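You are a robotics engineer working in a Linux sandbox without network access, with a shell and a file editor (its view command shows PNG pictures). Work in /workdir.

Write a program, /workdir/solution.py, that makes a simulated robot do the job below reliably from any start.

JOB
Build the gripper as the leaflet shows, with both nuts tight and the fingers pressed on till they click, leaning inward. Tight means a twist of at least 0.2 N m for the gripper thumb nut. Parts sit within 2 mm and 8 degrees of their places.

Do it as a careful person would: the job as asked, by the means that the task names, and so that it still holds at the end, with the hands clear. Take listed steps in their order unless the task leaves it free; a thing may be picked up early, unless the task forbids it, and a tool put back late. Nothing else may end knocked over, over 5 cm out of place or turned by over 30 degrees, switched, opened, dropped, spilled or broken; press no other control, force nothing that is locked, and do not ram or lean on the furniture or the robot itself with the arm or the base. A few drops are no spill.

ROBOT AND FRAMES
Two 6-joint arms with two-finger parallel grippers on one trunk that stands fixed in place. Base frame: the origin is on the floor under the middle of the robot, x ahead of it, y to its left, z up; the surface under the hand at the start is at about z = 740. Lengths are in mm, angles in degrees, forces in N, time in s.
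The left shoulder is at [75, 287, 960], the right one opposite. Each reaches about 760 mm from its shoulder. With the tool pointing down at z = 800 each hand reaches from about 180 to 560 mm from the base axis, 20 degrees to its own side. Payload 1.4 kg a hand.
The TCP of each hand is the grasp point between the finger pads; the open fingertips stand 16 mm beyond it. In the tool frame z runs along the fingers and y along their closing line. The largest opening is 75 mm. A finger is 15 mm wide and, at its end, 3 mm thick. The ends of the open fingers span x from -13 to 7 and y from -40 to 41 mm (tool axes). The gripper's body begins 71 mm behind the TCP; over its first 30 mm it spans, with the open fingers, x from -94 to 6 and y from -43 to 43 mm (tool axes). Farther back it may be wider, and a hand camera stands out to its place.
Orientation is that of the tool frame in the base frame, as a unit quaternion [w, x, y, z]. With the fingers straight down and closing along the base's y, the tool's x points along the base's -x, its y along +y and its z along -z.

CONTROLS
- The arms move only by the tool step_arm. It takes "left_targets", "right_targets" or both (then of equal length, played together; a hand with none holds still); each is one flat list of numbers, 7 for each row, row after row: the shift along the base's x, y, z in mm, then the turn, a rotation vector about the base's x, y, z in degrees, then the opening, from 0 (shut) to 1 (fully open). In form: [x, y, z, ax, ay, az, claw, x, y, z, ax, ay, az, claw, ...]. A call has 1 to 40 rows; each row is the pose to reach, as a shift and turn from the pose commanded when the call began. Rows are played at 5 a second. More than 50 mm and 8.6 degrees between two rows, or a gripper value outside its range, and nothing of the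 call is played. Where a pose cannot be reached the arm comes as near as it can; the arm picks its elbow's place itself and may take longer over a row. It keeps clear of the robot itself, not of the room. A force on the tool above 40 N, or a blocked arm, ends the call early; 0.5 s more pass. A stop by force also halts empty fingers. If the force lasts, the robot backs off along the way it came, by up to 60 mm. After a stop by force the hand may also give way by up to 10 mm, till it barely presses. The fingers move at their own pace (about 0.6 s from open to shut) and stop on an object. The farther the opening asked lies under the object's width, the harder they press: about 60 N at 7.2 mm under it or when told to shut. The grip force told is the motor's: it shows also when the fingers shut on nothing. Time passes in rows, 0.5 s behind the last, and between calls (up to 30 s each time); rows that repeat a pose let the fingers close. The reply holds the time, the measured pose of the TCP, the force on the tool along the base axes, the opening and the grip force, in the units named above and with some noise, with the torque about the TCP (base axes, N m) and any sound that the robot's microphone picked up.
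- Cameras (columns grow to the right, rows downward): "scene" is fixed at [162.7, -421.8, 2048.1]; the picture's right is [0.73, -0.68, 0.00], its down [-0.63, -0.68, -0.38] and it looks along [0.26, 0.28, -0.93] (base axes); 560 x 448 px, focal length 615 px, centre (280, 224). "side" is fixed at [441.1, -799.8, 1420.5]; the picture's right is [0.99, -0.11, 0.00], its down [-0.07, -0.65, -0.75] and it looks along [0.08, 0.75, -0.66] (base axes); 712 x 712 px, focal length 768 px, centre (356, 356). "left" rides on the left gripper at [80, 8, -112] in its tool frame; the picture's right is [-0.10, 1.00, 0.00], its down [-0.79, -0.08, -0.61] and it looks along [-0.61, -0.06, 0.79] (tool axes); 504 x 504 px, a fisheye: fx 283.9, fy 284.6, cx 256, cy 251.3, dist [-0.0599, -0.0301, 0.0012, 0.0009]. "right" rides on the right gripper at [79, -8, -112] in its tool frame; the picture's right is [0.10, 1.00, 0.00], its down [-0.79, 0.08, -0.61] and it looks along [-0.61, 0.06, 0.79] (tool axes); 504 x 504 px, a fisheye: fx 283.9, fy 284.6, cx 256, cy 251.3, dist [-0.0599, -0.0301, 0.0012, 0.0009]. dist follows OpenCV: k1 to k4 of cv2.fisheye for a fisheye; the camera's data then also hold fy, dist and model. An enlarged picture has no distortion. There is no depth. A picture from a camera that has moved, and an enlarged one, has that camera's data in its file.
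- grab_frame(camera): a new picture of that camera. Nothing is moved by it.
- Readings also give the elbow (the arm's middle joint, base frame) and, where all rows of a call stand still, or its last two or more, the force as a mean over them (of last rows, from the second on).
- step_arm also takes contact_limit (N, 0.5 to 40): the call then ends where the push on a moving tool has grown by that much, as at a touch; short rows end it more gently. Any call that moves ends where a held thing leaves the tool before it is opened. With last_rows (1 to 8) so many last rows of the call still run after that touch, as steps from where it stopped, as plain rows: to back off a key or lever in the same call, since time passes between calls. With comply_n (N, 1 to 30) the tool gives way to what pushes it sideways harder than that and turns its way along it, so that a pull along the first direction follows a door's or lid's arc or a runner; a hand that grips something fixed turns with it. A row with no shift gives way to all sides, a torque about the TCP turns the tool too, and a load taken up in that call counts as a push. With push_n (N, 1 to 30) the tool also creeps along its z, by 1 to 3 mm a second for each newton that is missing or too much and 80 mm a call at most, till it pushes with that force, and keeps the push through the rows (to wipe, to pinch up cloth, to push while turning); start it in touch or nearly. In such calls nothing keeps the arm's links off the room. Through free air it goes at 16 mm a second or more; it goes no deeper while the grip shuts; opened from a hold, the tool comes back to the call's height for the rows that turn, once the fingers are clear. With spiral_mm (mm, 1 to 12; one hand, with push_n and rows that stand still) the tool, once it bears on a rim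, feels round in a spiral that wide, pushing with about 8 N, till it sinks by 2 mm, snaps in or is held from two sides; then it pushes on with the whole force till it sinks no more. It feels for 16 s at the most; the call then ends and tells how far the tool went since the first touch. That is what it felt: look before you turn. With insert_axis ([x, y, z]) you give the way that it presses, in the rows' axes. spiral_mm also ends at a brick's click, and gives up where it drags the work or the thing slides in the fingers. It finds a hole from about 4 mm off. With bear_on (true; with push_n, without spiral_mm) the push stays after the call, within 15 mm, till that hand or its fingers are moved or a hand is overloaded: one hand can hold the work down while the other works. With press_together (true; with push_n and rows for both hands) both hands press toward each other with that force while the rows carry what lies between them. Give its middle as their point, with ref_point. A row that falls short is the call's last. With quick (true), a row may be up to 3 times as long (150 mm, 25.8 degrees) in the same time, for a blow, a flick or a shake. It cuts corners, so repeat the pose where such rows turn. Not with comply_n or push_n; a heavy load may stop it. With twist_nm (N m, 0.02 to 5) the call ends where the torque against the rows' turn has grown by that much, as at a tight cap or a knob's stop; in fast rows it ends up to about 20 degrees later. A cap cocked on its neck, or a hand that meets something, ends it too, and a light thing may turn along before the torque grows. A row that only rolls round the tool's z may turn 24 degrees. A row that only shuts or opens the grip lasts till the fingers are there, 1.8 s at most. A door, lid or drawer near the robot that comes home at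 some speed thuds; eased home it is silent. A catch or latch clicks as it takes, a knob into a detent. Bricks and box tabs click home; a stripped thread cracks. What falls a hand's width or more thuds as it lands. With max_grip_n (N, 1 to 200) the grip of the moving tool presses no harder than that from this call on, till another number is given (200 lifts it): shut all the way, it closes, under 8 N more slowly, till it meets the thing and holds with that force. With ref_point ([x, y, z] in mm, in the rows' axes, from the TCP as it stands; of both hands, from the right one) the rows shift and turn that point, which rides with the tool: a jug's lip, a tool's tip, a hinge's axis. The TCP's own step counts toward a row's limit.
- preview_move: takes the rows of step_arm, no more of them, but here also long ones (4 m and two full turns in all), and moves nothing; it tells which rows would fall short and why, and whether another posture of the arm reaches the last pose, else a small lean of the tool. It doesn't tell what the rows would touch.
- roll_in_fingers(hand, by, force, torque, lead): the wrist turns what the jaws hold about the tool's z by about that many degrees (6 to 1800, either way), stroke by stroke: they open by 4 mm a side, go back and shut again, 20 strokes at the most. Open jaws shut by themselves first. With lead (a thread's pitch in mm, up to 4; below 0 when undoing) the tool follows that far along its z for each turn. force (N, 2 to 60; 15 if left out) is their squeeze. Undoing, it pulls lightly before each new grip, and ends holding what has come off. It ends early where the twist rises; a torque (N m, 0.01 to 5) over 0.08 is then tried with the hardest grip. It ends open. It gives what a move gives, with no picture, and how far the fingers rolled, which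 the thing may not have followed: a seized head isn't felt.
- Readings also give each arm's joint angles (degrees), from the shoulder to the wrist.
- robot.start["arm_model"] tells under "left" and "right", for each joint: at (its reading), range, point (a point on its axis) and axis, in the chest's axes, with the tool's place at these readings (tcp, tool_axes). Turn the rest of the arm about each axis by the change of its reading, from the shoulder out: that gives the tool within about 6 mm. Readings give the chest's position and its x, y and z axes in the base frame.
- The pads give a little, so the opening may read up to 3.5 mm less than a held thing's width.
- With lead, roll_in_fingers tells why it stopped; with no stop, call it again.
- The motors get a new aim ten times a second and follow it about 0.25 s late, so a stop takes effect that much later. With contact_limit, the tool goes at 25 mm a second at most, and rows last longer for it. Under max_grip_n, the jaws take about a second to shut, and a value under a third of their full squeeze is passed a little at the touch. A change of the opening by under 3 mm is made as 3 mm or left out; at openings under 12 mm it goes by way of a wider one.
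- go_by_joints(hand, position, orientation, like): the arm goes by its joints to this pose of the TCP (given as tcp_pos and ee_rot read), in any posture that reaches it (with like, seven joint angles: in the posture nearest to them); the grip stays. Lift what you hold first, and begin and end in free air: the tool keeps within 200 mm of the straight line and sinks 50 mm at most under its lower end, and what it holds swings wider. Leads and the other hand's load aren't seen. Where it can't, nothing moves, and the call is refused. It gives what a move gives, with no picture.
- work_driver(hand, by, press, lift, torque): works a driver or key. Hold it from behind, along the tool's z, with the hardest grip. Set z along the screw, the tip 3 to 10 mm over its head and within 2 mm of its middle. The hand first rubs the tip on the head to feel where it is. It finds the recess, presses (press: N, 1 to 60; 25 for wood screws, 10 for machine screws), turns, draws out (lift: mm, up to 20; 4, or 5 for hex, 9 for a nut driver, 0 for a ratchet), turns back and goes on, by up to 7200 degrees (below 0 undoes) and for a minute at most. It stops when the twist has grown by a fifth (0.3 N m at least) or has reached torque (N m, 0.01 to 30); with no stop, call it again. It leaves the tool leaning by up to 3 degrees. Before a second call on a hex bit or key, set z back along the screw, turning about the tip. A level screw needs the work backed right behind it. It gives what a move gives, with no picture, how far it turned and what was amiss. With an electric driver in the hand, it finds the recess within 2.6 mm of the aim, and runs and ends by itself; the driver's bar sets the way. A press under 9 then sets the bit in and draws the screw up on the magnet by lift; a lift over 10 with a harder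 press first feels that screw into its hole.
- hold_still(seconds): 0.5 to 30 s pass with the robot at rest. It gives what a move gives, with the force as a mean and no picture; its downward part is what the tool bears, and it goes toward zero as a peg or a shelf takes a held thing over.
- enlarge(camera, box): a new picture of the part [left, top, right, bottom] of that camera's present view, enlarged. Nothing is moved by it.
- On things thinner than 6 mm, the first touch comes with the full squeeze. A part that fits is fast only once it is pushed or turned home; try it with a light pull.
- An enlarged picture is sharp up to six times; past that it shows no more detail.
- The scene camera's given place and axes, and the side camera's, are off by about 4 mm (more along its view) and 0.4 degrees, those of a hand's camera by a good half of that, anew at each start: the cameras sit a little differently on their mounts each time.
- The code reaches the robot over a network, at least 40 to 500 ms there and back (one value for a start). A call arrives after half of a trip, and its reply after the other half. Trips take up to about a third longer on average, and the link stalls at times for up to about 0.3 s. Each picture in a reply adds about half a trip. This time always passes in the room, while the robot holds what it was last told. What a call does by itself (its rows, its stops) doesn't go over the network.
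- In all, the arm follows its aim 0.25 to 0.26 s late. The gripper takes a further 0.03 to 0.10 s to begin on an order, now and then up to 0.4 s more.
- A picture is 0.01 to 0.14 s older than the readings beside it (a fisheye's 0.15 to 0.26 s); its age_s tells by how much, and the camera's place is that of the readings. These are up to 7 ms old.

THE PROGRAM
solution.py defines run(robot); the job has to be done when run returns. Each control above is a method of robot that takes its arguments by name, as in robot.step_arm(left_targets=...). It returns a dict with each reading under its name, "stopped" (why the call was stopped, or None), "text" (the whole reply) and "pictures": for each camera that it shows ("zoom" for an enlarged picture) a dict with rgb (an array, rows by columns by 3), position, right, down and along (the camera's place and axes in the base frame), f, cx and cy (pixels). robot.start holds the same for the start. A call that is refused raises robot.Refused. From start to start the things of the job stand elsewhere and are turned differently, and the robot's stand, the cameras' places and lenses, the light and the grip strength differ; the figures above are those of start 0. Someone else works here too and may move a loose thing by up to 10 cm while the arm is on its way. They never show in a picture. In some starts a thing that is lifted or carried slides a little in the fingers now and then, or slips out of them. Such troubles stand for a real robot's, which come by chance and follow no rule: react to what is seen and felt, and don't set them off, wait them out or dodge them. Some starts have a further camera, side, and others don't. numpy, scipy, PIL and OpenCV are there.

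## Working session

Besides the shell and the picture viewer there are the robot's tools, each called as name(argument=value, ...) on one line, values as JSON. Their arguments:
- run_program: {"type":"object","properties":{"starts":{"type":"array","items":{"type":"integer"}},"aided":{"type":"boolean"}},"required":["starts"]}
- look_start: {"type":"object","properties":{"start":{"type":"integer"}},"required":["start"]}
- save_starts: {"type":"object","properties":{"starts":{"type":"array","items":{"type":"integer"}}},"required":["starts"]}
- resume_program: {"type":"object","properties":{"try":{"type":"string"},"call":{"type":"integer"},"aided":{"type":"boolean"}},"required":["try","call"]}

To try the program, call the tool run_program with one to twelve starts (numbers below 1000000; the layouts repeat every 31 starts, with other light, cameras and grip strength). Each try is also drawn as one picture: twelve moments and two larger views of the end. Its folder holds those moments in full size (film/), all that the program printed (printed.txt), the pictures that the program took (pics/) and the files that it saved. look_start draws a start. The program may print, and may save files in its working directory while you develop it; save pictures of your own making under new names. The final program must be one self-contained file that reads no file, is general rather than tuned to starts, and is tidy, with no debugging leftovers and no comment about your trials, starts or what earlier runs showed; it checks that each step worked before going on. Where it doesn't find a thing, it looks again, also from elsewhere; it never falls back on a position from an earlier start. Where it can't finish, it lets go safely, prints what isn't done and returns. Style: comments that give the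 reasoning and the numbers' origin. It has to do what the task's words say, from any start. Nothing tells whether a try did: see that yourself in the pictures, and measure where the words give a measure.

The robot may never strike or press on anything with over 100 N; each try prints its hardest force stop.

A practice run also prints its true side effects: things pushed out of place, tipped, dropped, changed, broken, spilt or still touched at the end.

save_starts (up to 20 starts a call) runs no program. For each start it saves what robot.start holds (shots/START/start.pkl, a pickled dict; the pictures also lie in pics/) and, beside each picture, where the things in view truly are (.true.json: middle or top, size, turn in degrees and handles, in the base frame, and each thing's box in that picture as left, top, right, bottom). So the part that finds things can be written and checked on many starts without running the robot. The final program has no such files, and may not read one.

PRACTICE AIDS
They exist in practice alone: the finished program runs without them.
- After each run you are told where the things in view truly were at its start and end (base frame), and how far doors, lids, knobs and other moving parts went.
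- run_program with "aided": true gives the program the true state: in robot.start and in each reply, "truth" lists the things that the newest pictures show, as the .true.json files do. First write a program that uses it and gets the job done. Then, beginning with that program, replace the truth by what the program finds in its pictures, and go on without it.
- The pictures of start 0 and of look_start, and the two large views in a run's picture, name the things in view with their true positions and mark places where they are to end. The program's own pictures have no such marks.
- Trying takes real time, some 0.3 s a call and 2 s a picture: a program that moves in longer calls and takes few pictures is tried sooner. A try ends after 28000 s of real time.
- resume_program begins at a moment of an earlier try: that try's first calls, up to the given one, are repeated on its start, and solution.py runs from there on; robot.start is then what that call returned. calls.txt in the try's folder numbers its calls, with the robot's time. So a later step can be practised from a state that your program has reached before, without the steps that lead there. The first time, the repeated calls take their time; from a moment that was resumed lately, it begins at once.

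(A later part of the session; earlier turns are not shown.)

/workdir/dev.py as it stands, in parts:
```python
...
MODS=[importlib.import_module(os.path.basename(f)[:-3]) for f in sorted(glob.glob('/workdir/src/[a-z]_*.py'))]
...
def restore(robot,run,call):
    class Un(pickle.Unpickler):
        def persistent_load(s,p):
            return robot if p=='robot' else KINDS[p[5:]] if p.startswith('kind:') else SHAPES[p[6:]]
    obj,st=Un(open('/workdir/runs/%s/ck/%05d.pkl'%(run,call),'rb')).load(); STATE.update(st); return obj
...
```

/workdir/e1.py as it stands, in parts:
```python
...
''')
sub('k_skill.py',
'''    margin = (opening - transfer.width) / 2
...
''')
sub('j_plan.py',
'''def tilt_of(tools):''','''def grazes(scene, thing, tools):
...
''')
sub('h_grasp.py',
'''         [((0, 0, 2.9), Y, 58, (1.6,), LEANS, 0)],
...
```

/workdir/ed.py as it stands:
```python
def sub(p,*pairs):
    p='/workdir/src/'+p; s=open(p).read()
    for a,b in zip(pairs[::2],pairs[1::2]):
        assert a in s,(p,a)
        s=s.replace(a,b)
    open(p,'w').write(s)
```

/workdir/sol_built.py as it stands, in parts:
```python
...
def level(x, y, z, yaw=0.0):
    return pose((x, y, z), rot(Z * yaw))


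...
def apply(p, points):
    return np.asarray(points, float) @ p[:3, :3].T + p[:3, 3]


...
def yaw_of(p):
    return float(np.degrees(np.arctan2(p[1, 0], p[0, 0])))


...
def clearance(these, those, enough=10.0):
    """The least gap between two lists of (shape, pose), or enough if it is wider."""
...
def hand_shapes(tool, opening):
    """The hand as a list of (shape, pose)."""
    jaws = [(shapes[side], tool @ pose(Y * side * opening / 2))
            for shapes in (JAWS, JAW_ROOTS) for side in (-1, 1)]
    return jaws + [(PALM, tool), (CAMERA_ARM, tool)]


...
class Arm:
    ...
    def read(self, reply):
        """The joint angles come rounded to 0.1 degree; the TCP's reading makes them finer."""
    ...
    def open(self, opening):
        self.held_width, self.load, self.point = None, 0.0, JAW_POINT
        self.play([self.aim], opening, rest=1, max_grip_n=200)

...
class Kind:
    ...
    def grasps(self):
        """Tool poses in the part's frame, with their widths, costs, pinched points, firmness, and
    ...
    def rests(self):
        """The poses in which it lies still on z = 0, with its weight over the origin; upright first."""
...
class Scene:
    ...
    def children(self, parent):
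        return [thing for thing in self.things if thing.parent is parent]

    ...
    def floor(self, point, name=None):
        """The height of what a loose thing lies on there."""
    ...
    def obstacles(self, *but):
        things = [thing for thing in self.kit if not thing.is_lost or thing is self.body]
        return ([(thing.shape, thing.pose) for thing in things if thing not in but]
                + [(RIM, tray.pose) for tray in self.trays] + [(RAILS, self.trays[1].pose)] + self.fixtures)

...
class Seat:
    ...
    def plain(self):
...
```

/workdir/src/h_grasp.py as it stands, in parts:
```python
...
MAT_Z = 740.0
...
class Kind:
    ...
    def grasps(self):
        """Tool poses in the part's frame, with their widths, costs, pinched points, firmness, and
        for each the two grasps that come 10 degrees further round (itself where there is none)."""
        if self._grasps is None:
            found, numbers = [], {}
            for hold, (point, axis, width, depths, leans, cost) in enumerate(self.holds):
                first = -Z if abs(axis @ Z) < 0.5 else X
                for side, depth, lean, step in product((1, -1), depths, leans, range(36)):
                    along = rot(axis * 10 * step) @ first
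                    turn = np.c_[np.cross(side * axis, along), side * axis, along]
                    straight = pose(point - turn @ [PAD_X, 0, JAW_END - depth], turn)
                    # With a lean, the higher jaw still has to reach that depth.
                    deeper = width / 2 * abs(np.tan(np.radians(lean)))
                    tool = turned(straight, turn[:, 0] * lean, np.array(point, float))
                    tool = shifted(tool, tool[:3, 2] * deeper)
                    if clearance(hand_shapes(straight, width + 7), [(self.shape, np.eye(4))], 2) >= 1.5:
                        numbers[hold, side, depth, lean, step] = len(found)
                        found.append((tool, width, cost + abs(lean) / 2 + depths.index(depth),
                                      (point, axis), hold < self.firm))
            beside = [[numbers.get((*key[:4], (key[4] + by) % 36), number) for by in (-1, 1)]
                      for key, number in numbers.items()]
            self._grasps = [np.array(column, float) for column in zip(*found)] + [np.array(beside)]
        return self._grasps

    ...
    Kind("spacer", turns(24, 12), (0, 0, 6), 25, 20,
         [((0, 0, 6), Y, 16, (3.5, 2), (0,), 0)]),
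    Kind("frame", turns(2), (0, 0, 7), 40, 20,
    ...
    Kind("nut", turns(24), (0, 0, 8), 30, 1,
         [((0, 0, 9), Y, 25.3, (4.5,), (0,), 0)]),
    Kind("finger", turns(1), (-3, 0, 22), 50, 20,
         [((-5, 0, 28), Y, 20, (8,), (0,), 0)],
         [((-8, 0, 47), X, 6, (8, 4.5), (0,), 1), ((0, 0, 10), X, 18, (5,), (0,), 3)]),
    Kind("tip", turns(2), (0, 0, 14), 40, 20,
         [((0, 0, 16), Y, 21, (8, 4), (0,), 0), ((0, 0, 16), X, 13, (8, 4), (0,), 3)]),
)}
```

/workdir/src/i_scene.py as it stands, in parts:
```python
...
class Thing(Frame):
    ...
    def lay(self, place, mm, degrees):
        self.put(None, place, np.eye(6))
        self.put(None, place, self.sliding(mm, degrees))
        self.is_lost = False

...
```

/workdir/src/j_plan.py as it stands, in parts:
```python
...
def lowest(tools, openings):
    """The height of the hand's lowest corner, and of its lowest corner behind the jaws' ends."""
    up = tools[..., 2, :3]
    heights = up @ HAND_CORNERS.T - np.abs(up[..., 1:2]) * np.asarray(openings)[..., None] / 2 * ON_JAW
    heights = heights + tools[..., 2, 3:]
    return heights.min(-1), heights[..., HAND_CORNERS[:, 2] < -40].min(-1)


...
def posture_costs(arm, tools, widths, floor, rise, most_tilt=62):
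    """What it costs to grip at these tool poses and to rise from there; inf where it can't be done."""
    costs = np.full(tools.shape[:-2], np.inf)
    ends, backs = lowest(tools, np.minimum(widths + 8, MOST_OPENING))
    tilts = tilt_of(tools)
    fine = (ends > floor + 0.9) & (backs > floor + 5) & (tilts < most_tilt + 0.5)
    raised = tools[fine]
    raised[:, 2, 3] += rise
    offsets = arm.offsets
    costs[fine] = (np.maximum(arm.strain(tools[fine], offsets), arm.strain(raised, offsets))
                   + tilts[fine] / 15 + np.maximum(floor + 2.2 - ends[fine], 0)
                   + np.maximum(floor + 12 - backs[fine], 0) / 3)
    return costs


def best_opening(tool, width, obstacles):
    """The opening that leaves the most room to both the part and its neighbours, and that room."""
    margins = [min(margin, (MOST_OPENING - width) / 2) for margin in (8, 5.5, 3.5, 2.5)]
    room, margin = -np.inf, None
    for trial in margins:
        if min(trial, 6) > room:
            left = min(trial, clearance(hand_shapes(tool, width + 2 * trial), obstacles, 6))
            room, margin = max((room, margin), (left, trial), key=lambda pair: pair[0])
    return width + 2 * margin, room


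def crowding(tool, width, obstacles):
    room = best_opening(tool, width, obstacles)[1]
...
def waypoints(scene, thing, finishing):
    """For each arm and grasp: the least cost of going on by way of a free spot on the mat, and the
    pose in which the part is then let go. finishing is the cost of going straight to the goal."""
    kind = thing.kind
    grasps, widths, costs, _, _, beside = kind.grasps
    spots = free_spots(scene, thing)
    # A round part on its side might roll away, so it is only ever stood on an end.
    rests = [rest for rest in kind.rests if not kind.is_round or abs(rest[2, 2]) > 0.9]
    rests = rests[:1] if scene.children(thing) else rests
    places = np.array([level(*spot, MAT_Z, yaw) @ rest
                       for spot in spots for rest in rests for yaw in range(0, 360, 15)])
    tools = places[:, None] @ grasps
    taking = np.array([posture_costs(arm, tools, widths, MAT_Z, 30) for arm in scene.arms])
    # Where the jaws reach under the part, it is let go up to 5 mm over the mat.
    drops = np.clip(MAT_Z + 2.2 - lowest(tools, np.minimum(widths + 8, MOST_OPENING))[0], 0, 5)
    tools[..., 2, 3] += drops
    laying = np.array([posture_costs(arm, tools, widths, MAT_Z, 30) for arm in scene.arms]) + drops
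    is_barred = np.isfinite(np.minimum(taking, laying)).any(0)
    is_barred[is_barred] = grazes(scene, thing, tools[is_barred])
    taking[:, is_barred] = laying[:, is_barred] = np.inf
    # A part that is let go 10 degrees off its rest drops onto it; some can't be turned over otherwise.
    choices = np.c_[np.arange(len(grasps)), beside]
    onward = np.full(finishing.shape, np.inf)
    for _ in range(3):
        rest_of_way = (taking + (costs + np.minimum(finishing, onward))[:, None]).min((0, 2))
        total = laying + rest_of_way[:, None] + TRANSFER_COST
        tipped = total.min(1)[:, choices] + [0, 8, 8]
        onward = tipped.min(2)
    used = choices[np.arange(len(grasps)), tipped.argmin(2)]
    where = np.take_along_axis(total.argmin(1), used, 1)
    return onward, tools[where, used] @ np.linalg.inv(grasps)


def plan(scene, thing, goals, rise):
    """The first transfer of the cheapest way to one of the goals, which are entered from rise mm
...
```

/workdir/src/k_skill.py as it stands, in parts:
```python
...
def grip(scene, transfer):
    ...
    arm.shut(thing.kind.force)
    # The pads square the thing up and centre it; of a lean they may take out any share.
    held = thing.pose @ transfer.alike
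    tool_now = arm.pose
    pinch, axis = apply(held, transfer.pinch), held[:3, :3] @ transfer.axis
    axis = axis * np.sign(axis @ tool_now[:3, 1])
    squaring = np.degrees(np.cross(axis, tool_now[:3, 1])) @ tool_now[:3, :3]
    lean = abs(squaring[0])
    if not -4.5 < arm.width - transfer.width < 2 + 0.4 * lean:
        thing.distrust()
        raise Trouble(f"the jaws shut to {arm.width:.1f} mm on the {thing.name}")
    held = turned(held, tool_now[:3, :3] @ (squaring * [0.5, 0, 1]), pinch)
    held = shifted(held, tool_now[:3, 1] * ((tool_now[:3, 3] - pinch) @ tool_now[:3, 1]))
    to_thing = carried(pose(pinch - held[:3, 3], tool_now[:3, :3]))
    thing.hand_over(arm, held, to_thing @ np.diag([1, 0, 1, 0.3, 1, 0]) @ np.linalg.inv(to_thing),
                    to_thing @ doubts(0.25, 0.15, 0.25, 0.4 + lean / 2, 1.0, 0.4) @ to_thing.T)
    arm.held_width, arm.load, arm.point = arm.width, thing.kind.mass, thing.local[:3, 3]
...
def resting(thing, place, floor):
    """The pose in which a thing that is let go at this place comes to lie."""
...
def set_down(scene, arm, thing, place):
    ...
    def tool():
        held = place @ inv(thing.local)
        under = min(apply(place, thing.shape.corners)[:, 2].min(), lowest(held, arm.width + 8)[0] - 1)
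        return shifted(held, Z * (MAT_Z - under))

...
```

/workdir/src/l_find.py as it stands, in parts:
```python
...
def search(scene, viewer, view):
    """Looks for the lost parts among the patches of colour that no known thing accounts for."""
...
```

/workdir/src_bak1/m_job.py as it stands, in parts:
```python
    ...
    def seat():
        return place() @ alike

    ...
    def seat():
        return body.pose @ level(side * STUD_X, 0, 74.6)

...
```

```bash
cd /workdir; cp -r src src_bak6; ls *.py | tr '\n' ' '; nproc; python - <<'E'
import re,glob,collections
import numpy as np
# width after shut against the planned width
st=collections.defaultdict(list)
for f in sorted(glob.glob('runs/03[0-9]_*/log.txt')+glob.glob('runs/02[0-9]_*/log.txt')):
    L=open(f).read().splitlines(); cur=None
    for l in L:
        m=re.search(r'PLAN (\w+) \w+ cost \S+ width (\S+)',l)
        if m: cur=(m[1],float(m[2])); w0=None; continue
        if cur and ' at [' in l:
            m=re.search(r'aim\+ \[(\S+) (\S+) (\S+)\].* w (\S+) F',l)
            if m and all(abs(float(m[k]))<0.005 for k in (1,2,3)) and w0 is not None and float(m[4])<w0-3:
                st[cur].append(round(float(m[4])-cur[1],1)); cur=None
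            elif m: w0=float(m[4])
for k in sorted(st): print(k,len(st[k]),sorted(st[k])[:3],np.median(st[k]),sorted(st[k])[-4:])
E
```

```text
an1.py an10.py an11.py an12.py an13.py an14.py an15.py an16.py an17.py an18.py an19.py an2.py an20.py an21.py an22.py an23.py an24.py an25.py an26.py an27.py an28.py an29.py an3.py an4.py an5.py an6.py an7.py an8.py an9.py build.py dev.py devarm.py dimfit.py dims1.py dims2.py dims3.py dims4.py dims5.py dims6.py e1.py ed.py fl.py jl.py jp.py kin0.py mont.py picmap.py plot.py rect_leaf.py sol_built.py sol_dev_full.py solution.py t1.py t10.py t11.py t12.py t13.py t14.py t2.py t3.py t4.py t5.py t6.py t7.py t8.py t9.py t_plan1010.py truth.py v2.py vz.py vz2.py 2
('body', 58.0) 27 [-0.3, -0.2, -0.2] 0.0 [2.5, 2.8, 2.8, 2.8]
('cover', 21.5) 19 [-0.6, -0.4, -0.4] -0.2 [-0.1, -0.1, -0.1, 0.0]
('cover', 58.0) 28 [-0.6, -0.6, -0.6] -0.5 [-0.4, -0.4, -0.3, -0.2]
('finger', 6.0) 22 [-1.2, -1.1, -1.1] -1.0 [-0.8, -0.8, -0.8, -0.8]
('finger', 18.0) 29 [-0.6, -0.5, -0.3] -0.3 [-0.1, 0.2, 0.2, 0.5]
('finger', 20.0) 25 [-1.1, -1.0, -1.0] -0.9 [-0.8, -0.8, -0.8, -0.8]
('frame', 6.6) 19 [-0.4, -0.4, -0.4] -0.3 [-0.2, -0.2, -0.1, 0.0]
('frame', 58.0) 19 [-0.3, -0.2, -0.2] -0.1 [0.0, 0.0, 0.1, 0.5]
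('nut', 25.3) 38 [-1.0, -0.9, -0.9] -0.5 [-0.2, -0.2, -0.2, 2.1]
('pinion', 26.5) 21 [-1.3, -1.2, -1.2] -1.1 [-1.0, -1.0, -1.0, -1.0]
('servo', 20.0) 25 [-0.7, -0.7, -0.7] -0.5 [-0.4, -0.4, -0.4, -0.2]
('slider', 10.8) 2 [-1.8, -1.6] -1.7000000000000002 [-1.8, -1.6]
('slider', 12.0) 41 [-1.0, -0.9, -0.8] -0.8 [-0.5, 0.7, 0.9, 0.9]
('spacer', 16.0) 43 [-1.4, -1.3, -1.3] -1.2 [-1.0, -0.9, -0.9, -0.8]
('tip', 13.0) 3 [-0.8, -0.6, -0.6] -0.6 [-0.8, -0.6, -0.6]
('tip', 20.8) 2 [-0.7, -0.3] -0.5 [-0.7, -0.3]
('tip', 21.0) 22 [-1.6, -1.4, -1.4] -1.2 [-0.8, -0.6, -0.6, -0.6]
```

```bash
cd /workdir; python - <<'E'
from ed import sub
sub('j_plan.py','''    margins = [min(margin, (MOST_OPENING - width) / 2) for margin in (8, 5.5, 3.5, 2.5)]
    room, margin = -np.inf, None
    for trial in margins:
        if min(trial, 6) > room:
            left = min(trial, clearance(hand_shapes(tool, width + 2 * trial), obstacles, 6))
''','''    room, margin = -np.inf, None
    for trial in np.minimum((8, 5.5, 3.5, 2.5), (MOST_OPENING - width) / 2):
        if min(trial, 6) > room:
            left = min(trial, clearance(hand_shapes(tool, width + 2 * trial), obstacles, 6))
            # Nothing else may get between the jaws, such as the rim of a tray.
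            closing = [jaw for off in np.arange(0.7, trial, 2) for jaw in hand_shapes(tool, width + 2 * off)[:2]]
            if left > 0 and clearance(closing, obstacles, 0.1) < 0:
                left = 0
''')
sub('k_skill.py','''    if not -4.5 < arm.width - transfer.width < 2 + 0.4 * lean:''','''    if not -4.5 < arm.width - transfer.width < 1.4 + 0.4 * lean:''')
E
cat > t_mc.py <<'E'
from dev import *
import dev, re, sys
for m in MODS: m.note=lambda *a:None
run='035_start1009'
cks={}
for l in open('runs/%s/log.txt'%run):
    m=re.search(r'CHECKPOINT (\d+) step \d+ (\w+) (\d)',l)
    if m: cks[m[2],1 if m[3]=='1' else -1]=int(m[1])
N=int(sys.argv[1]); 
for name in sys.argv[2:]:
    rng=np.random.default_rng(1)
    side=-1 if (name,-1) in cks else 1
    sc=restore(None,run,cks[name,side]); seat=sc.seats[name,side]
    th=[t for t in sc.children(None) if t.name==name][0]
    goals=[seat.plain@a for a in seat.alikes]
    res=[]; t0=time.process_time()
    while len(res)<N:
        k=rng.integers(len(th.kind.rests))
        p=np.array([rng.uniform(270,600),rng.uniform(-330,330)])
        place=level(*p,sc.floor(np.r_[p,750]),rng.uniform(0,360))@th.kind.rests[k]
        if clearance([(th.shape,place)],sc.obstacles(th),1)<0: continue
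        room=clearance([(th.shape,place)],sc.obstacles(th),30)
        th.lay(place,1,1); n=0; out='loop'
        for n in range(5):
            tr=plan(sc,th,goals,seat.entry)
            if tr is None: out='none'; break
            if tr.goal is not None: out='ok'; break
            th.lay(resting(th,tr.place,MAT_Z),1,1)
        res.append((out,n))
        if out!='ok': print('  ',name,out,n,'rest',k,p.round(),'yaw',round(yaw_of(place)),'room %.1f'%room,flush=True)
    print(name,'rests',len(th.kind.rests),'ok',sum(r[0]=='ok' for r in res),'/',N,'transfers',np.bincount([r[1] for r in res if r[0]=='ok']),'cpu %.0f'%(time.process_time()-t0),flush=True)
E
(timeout 560 python t_mc.py 50 finger tip nut spacer pinion > mc1.txt 2>&1 &) ; timeout 560 python t_mc.py 40 slider servo frame cover > mc2.txt 2>&1; cat mc1.txt mc2.txt
```

```text
   finger none 0 rest 1 [ 451. -312.] yaw -89 room 19.5
   finger none 0 rest 1 [ 337. -157.] yaw -90 room 30.0
   finger none 0 rest 1 [509.  27.] yaw 100 room 30.0
   finger none 0 rest 1 [356. 224.] yaw -177 room 30.0
   finger none 0 rest 4 [ 535. -204.] yaw -151 room 20.0
   finger none 0 rest 1 [554. 249.] yaw 170 room 30.0
   finger none 0 rest 4 [ 360. -325.] yaw 52 room 22.9
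   finger none 0 rest 4 [351. 177.] yaw -104 room 30.0
   finger none 0 rest 4 [291. 215.] yaw -121 room 30.0
   finger none 0 rest 4 [ 394. -121.] yaw 69 room 15.4
   finger none 0 rest 1 [ 350. -160.] yaw 26 room 30.0
   finger none 0 rest 1 [394. -52.] yaw -121 room 30.0
   finger none 0 rest 4 [531. 171.] yaw 35 room 19.1
   finger none 0 rest 4 [ 512. -206.] yaw -39 room 13.4
   finger none 0 rest 4 [372. -69.] yaw 159 room 19.6
   finger none 0 rest 4 [596. 170.] yaw -50 room 19.1
   finger none 0 rest 1 [482. -79.] yaw 137 room 19.0
   finger none 0 rest 1 [536.  86.] yaw 131 room 6.2
   finger none 0 rest 1 [455. -74.] yaw -75 room 29.2
   finger none 0 rest 4 [493.  47.] yaw -123 room 25.3
   finger none 0 rest 1 [ 277. -252.] yaw 130 room 30.0
   finger none 0 rest 1 [485.  70.] yaw 12 room 27.3
   finger none 0 rest 1 [588. 167.] yaw 122 room 13.6
finger rests 5 ok 27 / 50 transfers [ 8 15  4] cpu 34
   tip none 0 rest 1 [ 584. -235.] yaw 162 room 13.1
   tip none 0 rest 2 [373. -51.] yaw -62 room 22.2
   tip none 0 rest 1 [ 451. -312.] yaw 91 room 19.7
   tip none 0 rest 1 [ 448. -112.] yaw 104 room 11.0
   tip none 0 rest 1 [ 337. -157.] yaw 90 room 30.0
   tip none 0 rest 1 [509.  27.] yaw -80 room 30.0
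   tip none 0 rest 2 [590.  11.] yaw 42 room 30.0
   tip none 0 rest 2 [495. 189.] yaw 69 room 30.0
   tip none 0 rest 2 [481. 201.] yaw -13 room 30.0
   tip none 0 rest 1 [543. 254.] yaw 58 room 30.0
   tip none 0 rest 2 [ 401. -326.] yaw 94 room 3.9
   tip none 0 rest 1 [556.  87.] yaw 112 room 14.8
   tip none 0 rest 1 [ 449. -200.] yaw 179 room 19.6
   tip none 0 rest 1 [ 350. -160.] yaw -154 room 30.0
   tip none 0 rest 1 [394. -52.] yaw 59 room 30.0
   tip none 0 rest 2 [464. 224.] yaw -98 room 19.5
   tip none 0 rest 1 [390. -34.] yaw -48 room 30.0
   tip none 0 rest 2 [364. 164.] yaw 159 room 30.0
   tip none 0 rest 2 [ 569. -319.] yaw 109 room 7.6
   tip none 0 rest 2 [ 521. -313.] yaw 161 room 30.0
   tip none 0 rest 1 [455. -74.] yaw 105 room 30.0
   tip none 0 rest 2 [554. 153.] yaw -143 room 14.7
   tip none 0 rest 2 [365. 187.] yaw 90 room 30.0
   tip none 0 rest 2 [588.  26.] yaw -81 room 30.0
tip rests 4 ok 26 / 50 transfers [12  6  8] cpu 66
   nut none 0 rest 1 [ 584. -235.] yaw 162 room 12.3
   nut none 0 rest 1 [373. -51.] yaw 118 room 29.9
   nut none 0 rest 1 [ 448. -112.] yaw 104 room 9.1
   nut none 0 rest 2 [590.  11.] yaw 42 room 30.0
   nut none 0 rest 2 [291.  93.] yaw -53 room 15.6
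   nut none 0 rest 1 [495. 189.] yaw -111 room 30.0
   nut none 0 rest 2 [481. 201.] yaw -13 room 30.0
   nut none 0 rest 1 [543. 254.] yaw 58 room 30.0
   nut none 0 rest 2 [ 401. -326.] yaw 94 room 3.2
   nut none 0 rest 2 [509. 102.] yaw 155 room 1.7
   nut none 0 rest 1 [556.  87.] yaw 112 room 16.4
   nut none 0 rest 1 [ 350. -160.] yaw -154 room 30.0
   nut none 0 rest 1 [464. 224.] yaw 82 room 18.6
   nut none 0 rest 1 [390. -34.] yaw -48 room 30.0
   nut none 0 rest 2 [ 443. -232.] yaw -13 room 11.1
   nut none 0 rest 2 [ 403. -135.] yaw -55 room 3.7
   nut none 0 rest 2 [372. -69.] yaw -21 room 30.0
   nut none 0 rest 1 [364. 164.] yaw -21 room 30.0
   nut none 0 rest 2 [ 569. -319.] yaw 109 room 8.6
   nut none 0 rest 1 [ 521. -313.] yaw -19 room 0.7
   nut none 0 rest 1 [455. -74.] yaw 105 room 30.0
   nut none 0 rest 1 [554. 153.] yaw 37 room 20.4
   nut none 0 rest 1 [365. 187.] yaw -90 room 30.0
   nut none 0 rest 1 [588.  26.] yaw 99 room 30.0
   nut none 0 rest 2 [493.  47.] yaw 57 room 30.0
   nut none 0 rest 1 [ 277. -252.] yaw -50 room 30.0
nut rests 3 ok 24 / 50 transfers [17  7] cpu 15
   spacer none 0 rest 1 [373. -51.] yaw -62 room 11.8
   spacer none 0 rest 1 [590.  11.] yaw 42 room 30.0
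   spacer none 0 rest 1 [291.  93.] yaw -53 room 10.1
   spacer none 0 rest 1 [495. 189.] yaw 69 room 18.4
   spacer none 0 rest 1 [ 535. -204.] yaw 29 room 1.1
   spacer none 0 rest 1 [ 360. -325.] yaw -128 room 30.0
   spacer none 0 rest 1 [481. 201.] yaw -13 room 16.9
   spacer none 0 rest 1 [351. 177.] yaw 76 room 30.0
   spacer none 0 rest 1 [291. 215.] yaw 59 room 30.0
   spacer none 0 rest 1 [ 394. -121.] yaw -111 room 24.5
   spacer none 0 rest 1 [ 401. -326.] yaw 94 room 17.4
   spacer none 0 rest 1 [509. 102.] yaw 155 room 10.0
   slider none 0 rest 1 [ 337. -157.] yaw -114 room 22.4
   slider none 0 rest 1 [509.  27.] yaw 75 room 30.0
   slider none 0 rest 1 [543. 254.] yaw -147 room 30.0
   slider none 0 rest 1 [ 350. -160.] yaw 2 room 30.0
   slider none 0 rest 1 [394. -52.] yaw -145 room 10.9
   slider none 0 rest 1 [390. -34.] yaw 108 room 11.0
   slider none 0 rest 1 [455. -74.] yaw -99 room 22.2
   slider none 0 rest 2 [588.  26.] yaw -81 room 30.0
   slider none 0 rest 1 [ 277. -252.] yaw 105 room 30.0
   slider none 0 rest 1 [485.  70.] yaw -12 room 30.0
   slider none 0 rest 1 [ 277. -276.] yaw 54 room 30.0
slider rests 4 ok 29 / 40 transfers [ 9  7 13] cpu 34
   servo none 0 rest 1 [482. -79.] yaw 137 room 1.5
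servo rests 6 ok 39 / 40 transfers [ 6 18 15] cpu 67
   frame none 0 rest 2 [590.  11.] yaw 42 room 30.0
   frame none 0 rest 2 [ 360. -325.] yaw -128 room 10.3
   frame none 0 rest 2 [351. 177.] yaw 76 room 27.0
   frame none 0 rest 2 [291. 215.] yaw 59 room 30.0
   frame none 0 rest 2 [ 394. -121.] yaw -111 room 21.7
   frame none 0 rest 2 [ 401. -326.] yaw 94 room 11.2
   frame none 0 rest 1 [365. 187.] yaw -90 room 30.0
   frame none 0 rest 1 [588.  26.] yaw 99 room 14.6
   frame none 0 rest 2 [493.  47.] yaw 57 room 6.8
   frame none 0 rest 1 [ 277. -252.] yaw -50 room 30.0
   frame none 0 rest 1 [ 365. -266.] yaw 87 room 27.1
   frame none 0 rest 1 [ 277. -276.] yaw -102 room 30.0
   frame none 0 rest 1 [277. 215.] yaw -158 room 21.8
   frame none 0 rest 2 [300.  87.] yaw -138 room 1.3
   frame none 0 rest 1 [281. 203.] yaw 103 room 30.0
   frame none 0 rest 2 [ 278. -287.] yaw -13 room 27.7
   frame none 0 rest 1 [ 292. -220.] yaw -80 room 30.0
   frame none 0 rest 1 [454.  -1.] yaw -27 room 9.8
   frame none 0 rest 2 [484.  56.] yaw 24 room 23.3
   frame none 0 rest 2 [ 287. -190.] yaw 50 room 30.0
   frame none 0 rest 1 [312. 202.] yaw 119 room 30.0
   frame none 0 rest 2 [433.  15.] yaw 172 room 1.5
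   frame none 0 rest 2 [571.  10.] yaw 109 room 29.8
   frame none 0 rest 1 [287. 216.] yaw 113 room 30.0
   frame none 0 rest 2 [415.  87.] yaw 137 room 19.0
   frame none 0 rest 1 [397.  75.] yaw -90 room 2.2
   frame none 0 rest 1 [539. -22.] yaw -82 room 25.6
   frame none 0 rest 1 [ 300. -191.] yaw 177 room 30.0
   frame none 0 rest 1 [415. -55.] yaw 75 room 1.9
   frame none 0 rest 2 [372.   9.] yaw 94 room 4.4
   frame none 0 rest 1 [409. -18.] yaw 108 room 7.8
   frame none 0 rest 2 [ 459. -243.] yaw -102 room 3.8
   frame none 0 rest 1 [454. -51.] yaw 150 room 13.0
   frame none 0 rest 1 [ 343. -220.] yaw 150 room 3.2
frame rests 3 ok 6 / 40 transfers [6] cpu 67
   cover none 0 rest 1 [590.  11.] yaw -138 room 21.7
   cover none 0 rest 1 [351. 177.] yaw -104 room 26.6
   cover none 0 rest 1 [291. 215.] yaw -121 room 30.0
   cover none 0 rest 1 [ 394. -121.] yaw 69 room 3.9
   cover none 0 rest 1 [365. 187.] yaw -90 room 30.0
   cover none 0 rest 1 [588.  26.] yaw 99 room 13.7
   cover none 0 rest 1 [ 365. -266.] yaw 87 room 26.2
   cover none 0 rest 1 [300.  87.] yaw 42 room 2.1
   cover none 0 rest 1 [ 278. -287.] yaw 167 room 23.3
   cover none 0 rest 1 [ 292. -220.] yaw -80 room 30.0
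   cover none 0 rest 1 [484.  56.] yaw -156 room 6.9
   cover none 0 rest 1 [ 287. -190.] yaw -130 room 23.3
   cover none 0 rest 1 [571.  10.] yaw -71 room 24.3
   cover none 0 rest 1 [287. 216.] yaw 113 room 30.0
   cover none 0 rest 1 [415.  87.] yaw -43 room 5.2
   cover none 0 rest 1 [397.  75.] yaw -90 room 2.6
   cover none 0 rest 1 [454. -51.] yaw 150 room 14.2
cover rests 2 ok 23 / 40 transfers [18  5] cpu 22
```

```bash
cd /workdir; cat mc1.txt | tail -12; python - <<'E'
from dev import *
for n,k in KINDS.items():
    print(n,len(k.grasps[0]),[r[2,:3].round(2).tolist() for r in k.rests])
E
grep -h "FOUND" runs/03[0-9]_*/log.txt runs/02[5-9]_*/log.txt | awk '$1>60' | cut -d' ' -f1,4- | awk '{print $3, $8,$9,$10}' | sort | uniq -c | sort -k2,2 -k1,1nr | head -40; echo; grep -h "FOUND" runs/03[0-9]_*/log.txt runs/02[5-9]_*/log.txt | awk '$1<=60' | cut -d' ' -f1,4- | awk '{printf "%s %.0f %.0f %.0f\n", $3, substr($8,2),$9,$10}' | sed 's/-0/0/g' | sort | uniq -c | sort -k2,2 -k1,1nr | head -40; grep -l "slipped out" runs/*/printed.txt | wc -l;  grep -c "slipped out" runs/0[23]*/printed.txt | grep -v ":0"
```

```text
   spacer none 0 rest 1 [351. 177.] yaw 76 room 30.0
   spacer none 0 rest 1 [291. 215.] yaw 59 room 30.0
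   spacer none 0 rest 1 [ 394. -121.] yaw -111 room 24.5
   spacer none 0 rest 1 [ 401. -326.] yaw 94 room 17.4
   spacer none 0 rest 1 [509. 102.] yaw 155 room 10.0
   spacer none 0 rest 1 [464. 224.] yaw -98 room 4.5
   spacer none 0 rest 1 [531. 171.] yaw -145 room 27.8
   spacer none 0 rest 1 [ 443. -232.] yaw -13 room 4.2
   spacer none 0 rest 1 [ 403. -135.] yaw -55 room 12.1
   spacer none 0 rest 1 [372. -69.] yaw -21 room 12.9
   spacer none 0 rest 1 [364. 164.] yaw 159 room 30.0
   spacer none 0 rest 1 [ 569. -319.] yaw 109 room 10.3
body 112 [[0.0, 0.0, 1.0], [1.0, 0.0, 0.0], [0.0, 0.93, -0.37], [-0.0, -0.93, -0.37], [-1.0, 0.0, 0.0]]
servo 288 [[0.0, 0.0, 1.0], [1.0, 0.0, 0.0], [0.52, 0.0, -0.86], [0.0, 1.0, 0.0], [-0.0, -1.0, 0.0], [-1.0, 0.0, 0.0]]
spacer 144 [[0.0, 0.0, 1.0], [-1.0, 0.0, 0.0]]
frame 1344 [[0.0, 0.0, 1.0], [-0.0, 0.0, -1.0], [0.0, 1.0, 0.0]]
pinion 144 [[0.0, 0.0, 1.0], [-1.0, 0.0, 0.0]]
slider 208 [[0.0, 0.0, 1.0], [0.41, 0.91, -0.0], [-0.0, -0.79, -0.61], [-0.0, -1.0, 0.0]]
cover 1652 [[0.0, 0.0, 1.0], [-0.0, 0.0, -1.0]]
nut 72 [[0.0, 0.0, 1.0], [-0.0, 0.0, -1.0], [-1.0, 0.0, 0.0]]
finger 166 [[0.0, 0.0, 1.0], [0.99, 0.0, 0.16], [0.0, 1.0, 0.0], [-0.0, -1.0, 0.0], [-0.94, 0.0, -0.35]]
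tip 288 [[0.0, 0.0, 1.0], [-0.0, 0.0, -1.0], [1.0, 0.0, 0.0], [0.0, 1.0, 0.0]]
      6 body [0.00 0.00 1.00]
      4 body [-0.00 -0.00 1.00]
      4 body [-0.00 0.00 1.00]
      5 cover [-0.00 -0.00 1.00]
      4 cover [-0.00 0.00 1.00]
      4 cover [0.00 -0.00 1.00]
      2 cover [0.00 0.00 1.00]
      5 finger [-0.94 -0.00 -0.35]
      2 finger [-0.00 -1.00 0.00]
      1 finger [-0.00 1.00 0.00]
      1 finger [-0.94 0.00 -0.35]
      1 finger [0.00 1.00 0.00]
      6 frame [-0.00 -0.00 1.00]
      2 frame [-0.00 0.00 1.00]
      4 nut [0.00 -0.00 1.00]
      3 nut [0.00 0.00 1.00]
      2 nut [-0.00 -0.00 1.00]
      1 nut [-0.00 0.00 1.00]
      1 nut [-0.01 -0.02 1.00]
      1 nut [0.08 0.07 0.99]
      1 nut [0.13 0.03 0.99]
      2 pinion [0.00 -0.00 1.00]
      1 servo [-0.00 0.00 1.00]
      1 servo [0.00 0.00 1.00]
      3 slider [0.00 -0.00 1.00]
      1 slider [-0.00 -0.00 1.00]
      1 slider [-0.00 0.00 1.00]
      1 spacer [-0.00 -0.00 1.00]
      1 spacer [-0.00 0.00 1.00]
      1 spacer [0.00 0.00 1.00]
      2 tip [-0.00 0.00 1.00]
      1 tip [0.00 -0.00 1.00]
      1 tip [0.00 0.00 1.00]
      1 tip [1.00 0.00 -0.00]

     18 body 0 0 1
     18 cover 0 0 1
     25 finger 0 1 0
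     11 finger 0 0 1
     18 frame 0 0 1
     36 nut 0 0 1
     18 pinion 0 0 1
     18 servo 0 0 1
     36 slider 0 0 1
     36 spacer 0 0 1
     36 tip 0 0 1
7
runs/025_start995/printed.txt:1
runs/031_start1004/printed.txt:2
runs/031_start1008/printed.txt:1
runs/035_start1009/printed.txt:2
runs/035_start1010/printed.txt:1
runs/035_start1013/printed.txt:1
runs/035_start1014/printed.txt:1
```

```bash
cd /workdir; pkill -f t_mc.py; python - <<'E'
from ed import sub
sub('j_plan.py','''    # A round part on its side might roll away, so it is only ever stood on an end.
    rests = [rest for rest in kind.rests if not kind.is_round or abs(rest[2, 2]) > 0.9]
    rests = rests[:1] if scene.children(thing) else rests
''','''    rests = kind.rests[:1 if scene.children(thing) else None]
''','''    is_barred = np.isfinite(np.minimum(taking, laying)).any(0)
''','''    # A round part on its side might roll away.
    laying += 15 * kind.is_round * (np.abs(places[:, 2, 2:3]) < 0.9)
    is_barred = np.isfinite(np.minimum(taking, laying)).any(0)
''')
sub('h_grasp.py','''         [((0, 0, 6), Y, 16, (3.5, 2), (0,), 0)]),''','''         [((0, 0, 6), Y, 16, (3.5, 2), (0,), 0)], [((0, 0, 8), Y, 16, (2,), (0,), 3)]),''',
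'''         [((0, 0, 9), Y, 25.3, (4.5,), (0,), 0)]),''','''         [((0, 0, 9), Y, 25.3, (4.5,), (0,), 0)], [((0, 0, 9), Y, 25.3, (1.5,), (0,), 3)]),''',
'''         [((-8, 0, 47), X, 6, (8, 4.5), (0,), 1), ((0, 0, 10), X, 18, (5,), (0,), 3)]),''',
'''         [((-8, 0, 47), X, 6, (8, 4.5), (0,), 1), ((0, 0, 10), X, 18, (5,), (0,), 3),
          ((-5, 0, 28), Y, 20, (4,), (0,), 2), ((-8, 0, 47), Y, 14, (2,), (0,), 4)]),''',
'''((0, 0, 16), X, 13, (8, 4), (0,), 3)]),''','''((0, 0, 16), X, 13, (8, 4), (0,), 3)],
         [((0, 0, z), axis, width, (2,), (0,), 3) for z in (7, 19) for axis, width in ((Y, 21), (X, 13))]),''')
E
(timeout 560 python t_mc.py 50 finger tip > mc1.txt 2>&1 &) ; timeout 560 python t_mc.py 40 nut spacer pinion > mc2.txt 2>&1; sleep 20; cat mc1.txt mc2.txt
```

```text
   finger none 0 rest 4 [ 535. -204.] yaw -151 room 20.0
   finger none 0 rest 4 [ 360. -325.] yaw 52 room 22.9
   finger none 0 rest 4 [351. 177.] yaw -104 room 30.0
   finger none 0 rest 4 [291. 215.] yaw -121 room 30.0
   finger none 0 rest 4 [ 394. -121.] yaw 69 room 15.4
   finger none 0 rest 4 [531. 171.] yaw 35 room 19.1
   finger none 0 rest 4 [ 512. -206.] yaw -39 room 13.4
   finger none 0 rest 4 [372. -69.] yaw 159 room 19.6
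   finger none 0 rest 4 [596. 170.] yaw -50 room 19.1
   finger none 0 rest 4 [493.  47.] yaw -123 room 25.3
finger rests 5 ok 40 / 50 transfers [ 8 23  9] cpu 75
   tip none 0 rest 2 [ 401. -326.] yaw 94 room 3.9
tip rests 4 ok 49 / 50 transfers [12 11 26] cpu 204
nut rests 3 ok 40 / 40 transfers [14  7 17  2] cpu 44
   spacer none 0 rest 1 [373. -51.] yaw -62 room 11.8
   spacer none 0 rest 1 [590.  11.] yaw 42 room 30.0
   spacer none 0 rest 1 [291.  93.] yaw -53 room 10.1
   spacer none 0 rest 1 [495. 189.] yaw 69 room 18.4
   spacer none 0 rest 1 [ 535. -204.] yaw 29 room 1.1
   spacer none 0 rest 1 [ 360. -325.] yaw -128 room 30.0
   spacer none 0 rest 1 [481. 201.] yaw -13 room 16.9
   spacer none 0 rest 1 [351. 177.] yaw 76 room 30.0
   spacer none 0 rest 1 [291. 215.] yaw 59 room 30.0
   spacer none 0 rest 1 [ 394. -121.] yaw -111 room 24.5
   spacer none 0 rest 1 [ 401. -326.] yaw 94 room 17.4
   spacer none 0 rest 1 [509. 102.] yaw 155 room 10.0
   spacer none 0 rest 1 [464. 224.] yaw -98 room 4.5
   spacer none 0 rest 1 [531. 171.] yaw -145 room 27.8
   spacer none 0 rest 1 [ 443. -232.] yaw -13 room 4.2
   spacer none 0 rest 1 [ 403. -135.] yaw -55 room 12.1
   spacer none 0 rest 1 [372. -69.] yaw -21 room 12.9
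   spacer none 0 rest 1 [364. 164.] yaw 159 room 30.0
   spacer none 0 rest 1 [ 569. -319.] yaw 109 room 10.3
   spacer none 0 rest 0 [ 600. -157.] yaw -54 room 2.1
spacer rests 2 ok 20 / 40 transfers [20] cpu 152
   pinion none 0 rest 1 [373. -51.] yaw -62 room 8.7
   pinion none 0 rest 1 [590.  11.] yaw 42 room 30.0
   pinion none 0 rest 1 [291.  93.] yaw -53 room 9.4
   pinion none 0 rest 1 [495. 189.] yaw 69 room 18.0
   pinion none 0 rest 1 [ 535. -204.] yaw 29 room 3.4
   pinion none 0 rest 1 [ 360. -325.] yaw -128 room 30.0
   pinion none 0 rest 1 [481. 201.] yaw -13 room 13.0
   pinion none 0 rest 1 [351. 177.] yaw 76 room 30.0
   pinion none 0 rest 1 [291. 215.] yaw 59 room 30.0
   pinion none 0 rest 1 [ 394. -121.] yaw -111 room 18.4
   pinion none 0 rest 1 [ 401. -326.] yaw 94 room 9.6
   pinion none 0 rest 1 [509. 102.] yaw 155 room 6.0
   pinion none 0 rest 1 [464. 224.] yaw -98 room 4.9
   pinion none 0 rest 1 [531. 171.] yaw -145 room 24.3
   pinion none 0 rest 1 [ 443. -232.] yaw -13 room 5.5
   pinion none 0 rest 1 [ 403. -135.] yaw -55 room 8.2
   pinion none 0 rest 1 [372. -69.] yaw -21 room 13.3
   pinion none 0 rest 1 [596. 170.] yaw 130 room 25.7
   pinion none 0 rest 1 [364. 164.] yaw 159 room 30.0
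   pinion none 0 rest 1 [ 569. -319.] yaw 109 room 7.2
   pinion none 0 rest 1 [ 521. -313.] yaw 161 room 1.1
pinion rests 2 ok 19 / 40 transfers [19] cpu 103
```

```bash
cd /workdir; python - <<'E'
from ed import sub
sub('j_plan.py','''    drops = np.clip(MAT_Z + 2.2 - lowest(tools, np.minimum(widths + 8, MOST_OPENING))[0], 0, 5)
''','''    ends, backs = lowest(tools, np.minimum(widths + 8, MOST_OPENING))
    drops = np.clip(np.maximum(MAT_Z + 2.2 - ends, MAT_Z + 6 - backs), 0, 5)
''','''    # A part that is let go 10 degrees off its rest drops onto it; some can't be turned over otherwise.
''','''    # A part that is let go 10 or 20 degrees off its rest drops onto it. The hand can lean only
    # some 40 degrees near the mat, so some can't be turned over otherwise.
''','''[0, 8, 8]''','''[0, 8, 8, 25, 25]''')
sub('h_grasp.py','''for each the two grasps that come 10 degrees further round (itself where there is none)."""''',
'''for each the grasps that come 10 and 20 degrees further round (itself where there is none)."""''',
'''for by in (-1, 1)]''','''for by in (-1, 1, -2, 2)]''',
'''((-8, 0, 47), Y, 14, (2,), (0,), 4)]),''','''((-8, 0, 50), Y, 14, (0.5,), (0,), 4)]),''')
sub('k_skill.py','''        under = min(apply(place, thing.shape.corners)[:, 2].min(), lowest(held, arm.width + 8)[0] - 1)
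''','''        ends, backs = lowest(held, arm.width + 8)
        under = min(apply(place, thing.shape.corners)[:, 2].min(), ends - 1, backs - 4)
''')
E
(timeout 560 python t_mc.py 50 finger slider > mc1.txt 2>&1 &) ; timeout 560 python t_mc.py 24 spacer pinion > mc2.txt 2>&1; sleep 20; cat mc1.txt mc2.txt
```

```text
finger rests 5 ok 50 / 50 transfers [ 8 32 10] cpu 80
   slider none 0 rest 1 [ 337. -157.] yaw -114 room 22.4
   slider none 0 rest 1 [509.  27.] yaw 75 room 30.0
   slider none 0 rest 1 [543. 254.] yaw -147 room 30.0
   slider none 0 rest 1 [ 350. -160.] yaw 2 room 30.0
   slider none 0 rest 1 [394. -52.] yaw -145 room 10.9
   slider none 0 rest 1 [390. -34.] yaw 108 room 11.0
   slider none 0 rest 1 [455. -74.] yaw -99 room 22.2
   slider none 0 rest 2 [588.  26.] yaw -81 room 30.0
   slider none 0 rest 1 [ 277. -252.] yaw 105 room 30.0
   slider none 0 rest 1 [485.  70.] yaw -12 room 30.0
   slider none 0 rest 1 [ 277. -276.] yaw 54 room 30.0
   slider none 0 rest 1 [277. 215.] yaw -2 room 30.0
   slider none 0 rest 1 [588. 167.] yaw 97 room 1.6
   slider none 0 rest 1 [281. 203.] yaw -101 room 30.0
   slider none 0 rest 1 [582. -99.] yaw -113 room 5.8
   slider none 0 rest 1 [454.  -1.] yaw 128 room 30.0
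   slider none 0 rest 2 [460. 308.] yaw 165 room 1.0
slider rests 4 ok 33 / 50 transfers [ 9 10 14] cpu 52
spacer rests 2 ok 24 / 24 transfers [12 10  2] cpu 109
pinion rests 2 ok 24 / 24 transfers [12 11  1] cpu 66
```

```bash
cd /workdir; for r in $(grep -l "slipped out" runs/0[23]*/printed.txt | xargs -n1 dirname); do python - $r <<'E'
import sys,re
L=open(sys.argv[1]+'/log.txt').read().splitlines()
plan=None
for i,l in enumerate(L):
    if ' PLAN ' in l: plan=l
    if 'TROUBLE it slipped' in l:
        at=[x for x in L[max(0,i-40):i] if ' at [' in x][-2:]
        f=[x for x in L[i:i+400] if 'FOUND' in x][:1]
        print(sys.argv[1][5:],' '.join(plan.split()[:1]+plan.split()[4:12]),'|',[re.search(r'^(\d+).* at (\[.*?\])',a).group(1,2) for a in at],'|',' '.join(f[0].split()[3:]) if f else None)
E
done; cat src/c_view.py | sed -n 150,234p
```

```text
025_start995 2000 finger right cost 35.08 width 18.00 goal None | [('2025', '[337.03 -201.39 785.51]'), ('2026', '[338.15 -201.41 787.36]')] | FOUND finger 1.17 [334.01 -217.92 750.00] [-0.00 -1.00 0.00] -1.96
031_start1004 1169 nut left cost 0.15 width 25.30 goal 9 | [('1189', '[318.40 56.54 861.68]'), ('1191', '[284.32 64.63 876.50]')] | FOUND body 1.16 [294.75 5.61 739.70] [-0.00 0.00 1.00] 106.65
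031_start1004 1234 nut left cost 0.67 width 25.30 goal 9 | [('1255', '[277.77 69.67 860.74]'), ('1257', '[271.24 56.60 887.74]')] | FOUND nut 0.92 [299.47 241.99 740.00] [0.00 0.00 1.00] 2.24
031_start1008 110 servo left cost 2.14 width 20.00 goal 0 | [('134', '[541.90 123.20 812.80]'), ('135', '[539.73 124.11 826.52]')] | FOUND servo 1.26 [536.48 125.40 744.00] [0.00 0.00 1.00] -88.16
035_start1009 694 cover right cost 0.92 width 58.00 goal 0 | [('712', '[301.41 -278.17 786.30]'), ('714', '[298.16 -277.82 868.19]')] | FOUND cover 1.16 [294.76 -278.79 740.00] [0.00 0.00 1.00] 119.94
035_start1009 737 cover right cost 0.92 width 58.00 goal 0 | [('753', '[288.09 -271.22 785.56]'), ('755', '[290.69 -263.06 872.48]')] | FOUND cover 1.20 [280.81 -273.54 740.00] [0.00 -0.00 1.00] 118.37
035_start1010 1232 finger right cost 37.72 width 18.00 goal None | [('1256', '[534.46 -168.30 792.08]'), ('1258', '[503.23 -112.75 801.87]')] | FOUND finger 0.94 [483.07 -93.26 755.49] [-0.94 0.00 -0.35] -174.62
035_start1013 486 pinion left cost 3.31 width 26.50 goal 3 | [('508', '[544.50 246.07 793.45]'), ('510', '[537.46 246.17 858.66]')] | FOUND pinion 1.18 [555.29 239.73 744.00] [0.00 -0.00 1.00] 1.51
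035_start1014 717 cover right cost 0.92 width 58.00 goal 0 | [('737', '[301.62 -278.44 785.79]'), ('739', '[300.16 -278.01 863.00]')] | FOUND cover 1.22 [306.70 -279.32 740.00] [-0.00 0.00 1.00] 27.70
        windows = np.lib.stride_tricks.sliding_window_view(maps, (2 * reach + 1,) * 2, (1, 2))
        return windows[channels, cells[:, 1], cells[:, 0]].mean(0)


class Fit:
    """A pose found in pictures. quality (0 to 1) is the share of its edges that were found."""

    def __init__(self, where, offset, information, quality, count):
        self.where, self.offset, self.information = where, offset, information
        self.quality, self.count, self.is_accepted = quality, count, False

    def __bool__(self):
        return self.is_accepted


def refine(pictures, where, parts, screens, doubt, about, offset=np.zeros(6), spreads=(4, 3, 2, 1.3)):
    """Pulls the parts onto the pictures' edges. The pictures are of one camera at one place.

    doubt is the 6 x 6 covariance of the parts' displacement from where, about that point."""
    prior = np.linalg.inv(doubt)
    information, quality = np.zeros((6, 6)), np.zeros(1)
    for number, spread in enumerate(spreads):
        if number in (0, len(spreads) - 1):
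            now = where @ displaced(offset, about)
            seen = [e for e in (Edges(p, now, parts, screens) for p in pictures) if len(e) >= 6]
        for _ in range(2 if seen else 0):
            now = where @ displaced(offset, about)
            information, pull, quality = np.zeros((6, 6)), np.zeros(6), []
            for edges in seen:
                miss, trust, sure, normals = edges.match(now, spread)
                rates = edges.rates(now, normals, about)
                # Neighbours on an edge share their errors, so many points count as some 60.
                trust = trust * min(1.0, 60 / len(edges)) / (0.4 * spread) ** 2
                information += rates.T @ (rates * trust[:, None])
                pull += rates.T @ (miss * trust)
                quality.append(sure)
            offset = offset + 1.2 * np.linalg.solve(information + prior, pull - prior @ offset)
            quality = np.concatenate(quality)
    return Fit(where @ displaced(offset, about), offset, information, float(quality.mean()),
               len(quality))


def locate(pictures, where, parts, screens, doubt, about, tries=3):
    """Like refine, but first searches all that the doubt allows, in the first picture."""
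    picture = pictures[0]
    edges = Edges(picture, where, parts, screens, most=150)
    if len(edges) < 6:
        return Fit(where, np.zeros(6), np.zeros((6, 6)), 0.0, 0)
    # What each of six independent one-sigma displacements does in the picture: a shift of the
    # whole, which is searched at once, and a rest, whose largest two ways are tried step by step.
    root = np.linalg.cholesky(doubt)
    flow = np.stack([edges.rates(where, np.tile(axis, (len(edges), 1)), about) @ root
                     for axis in np.eye(2)], 1)
    shift = flow.mean(0)
    unshift = shift.T @ np.linalg.inv(shift @ shift.T + 0.25 * np.eye(2))
    rest = (flow @ (np.eye(6) - unshift @ shift)).reshape(-1, 6) / np.sqrt(len(edges))
    _, sizes, ways = np.linalg.svd(rest, full_matrices=False)
    pixels, _ = edges.project(where)
    span = 3 * np.linalg.norm(shift, axis=1).max()
    shrink = int(np.clip(round(max(span / 30, np.ptp(pixels, axis=0).max() / 110)), 1, 5))
    reach = int(np.clip(span / shrink + 2, 3, 45))
    cells = np.stack(np.meshgrid(*[np.arange(-reach, reach + 1)] * 2), -1) * shrink
    counts = [int(min(limit, 2.6 * size / (1.3 * shrink))) for size, limit in zip(sizes, (6, 2))]
    peaks = []
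    for a in np.arange(-counts[0], counts[0] + 1) * 2.6 / (counts[0] + 0.5):
        for b in np.arange(-counts[1], counts[1] + 1) * 2.6 / (counts[1] + 0.5):
            base = (np.eye(6) - unshift @ shift) @ (a * ways[0] + b * ways[1])
            sigmas = base + cells @ unshift.T
            scores = edges.shift_scores(where @ displaced(root @ base, about), shrink, reach)
            scores = (scores - 0.004 * np.sum(sigmas ** 2, -1)).astype(np.float32)
            is_peak = scores >= cv2.dilate(scores, np.ones((5, 5)))
            for k in np.argsort(-scores[is_peak])[:2]:
                peaks.append((scores[is_peak][k], sigmas[is_peak][k]))
    peaks.sort(key=lambda peak: -peak[0])
    starts = []
    for score, sigmas in peaks:
        apart = [np.sqrt(np.mean((flow @ (sigmas - other)) ** 2)) for other in starts]
        if len(starts) < tries and score > 0.7 * peaks[0][0] and min(apart, default=99) > 2.5 * shrink:
            starts.append(sigmas)
    spreads = (2 * shrink + 2, 1.5 * shrink + 1.5, shrink + 1, 2, 1.3)
    fits = [refine(pictures, where, parts, screens, doubt, about, root @ sigmas, spreads)
            for sigmas in starts or [np.zeros(6)]]
    return max(fits, key=lambda fit: fit.quality - 0.003 * fit.offset @ np.linalg.solve(doubt, fit.offset))
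```

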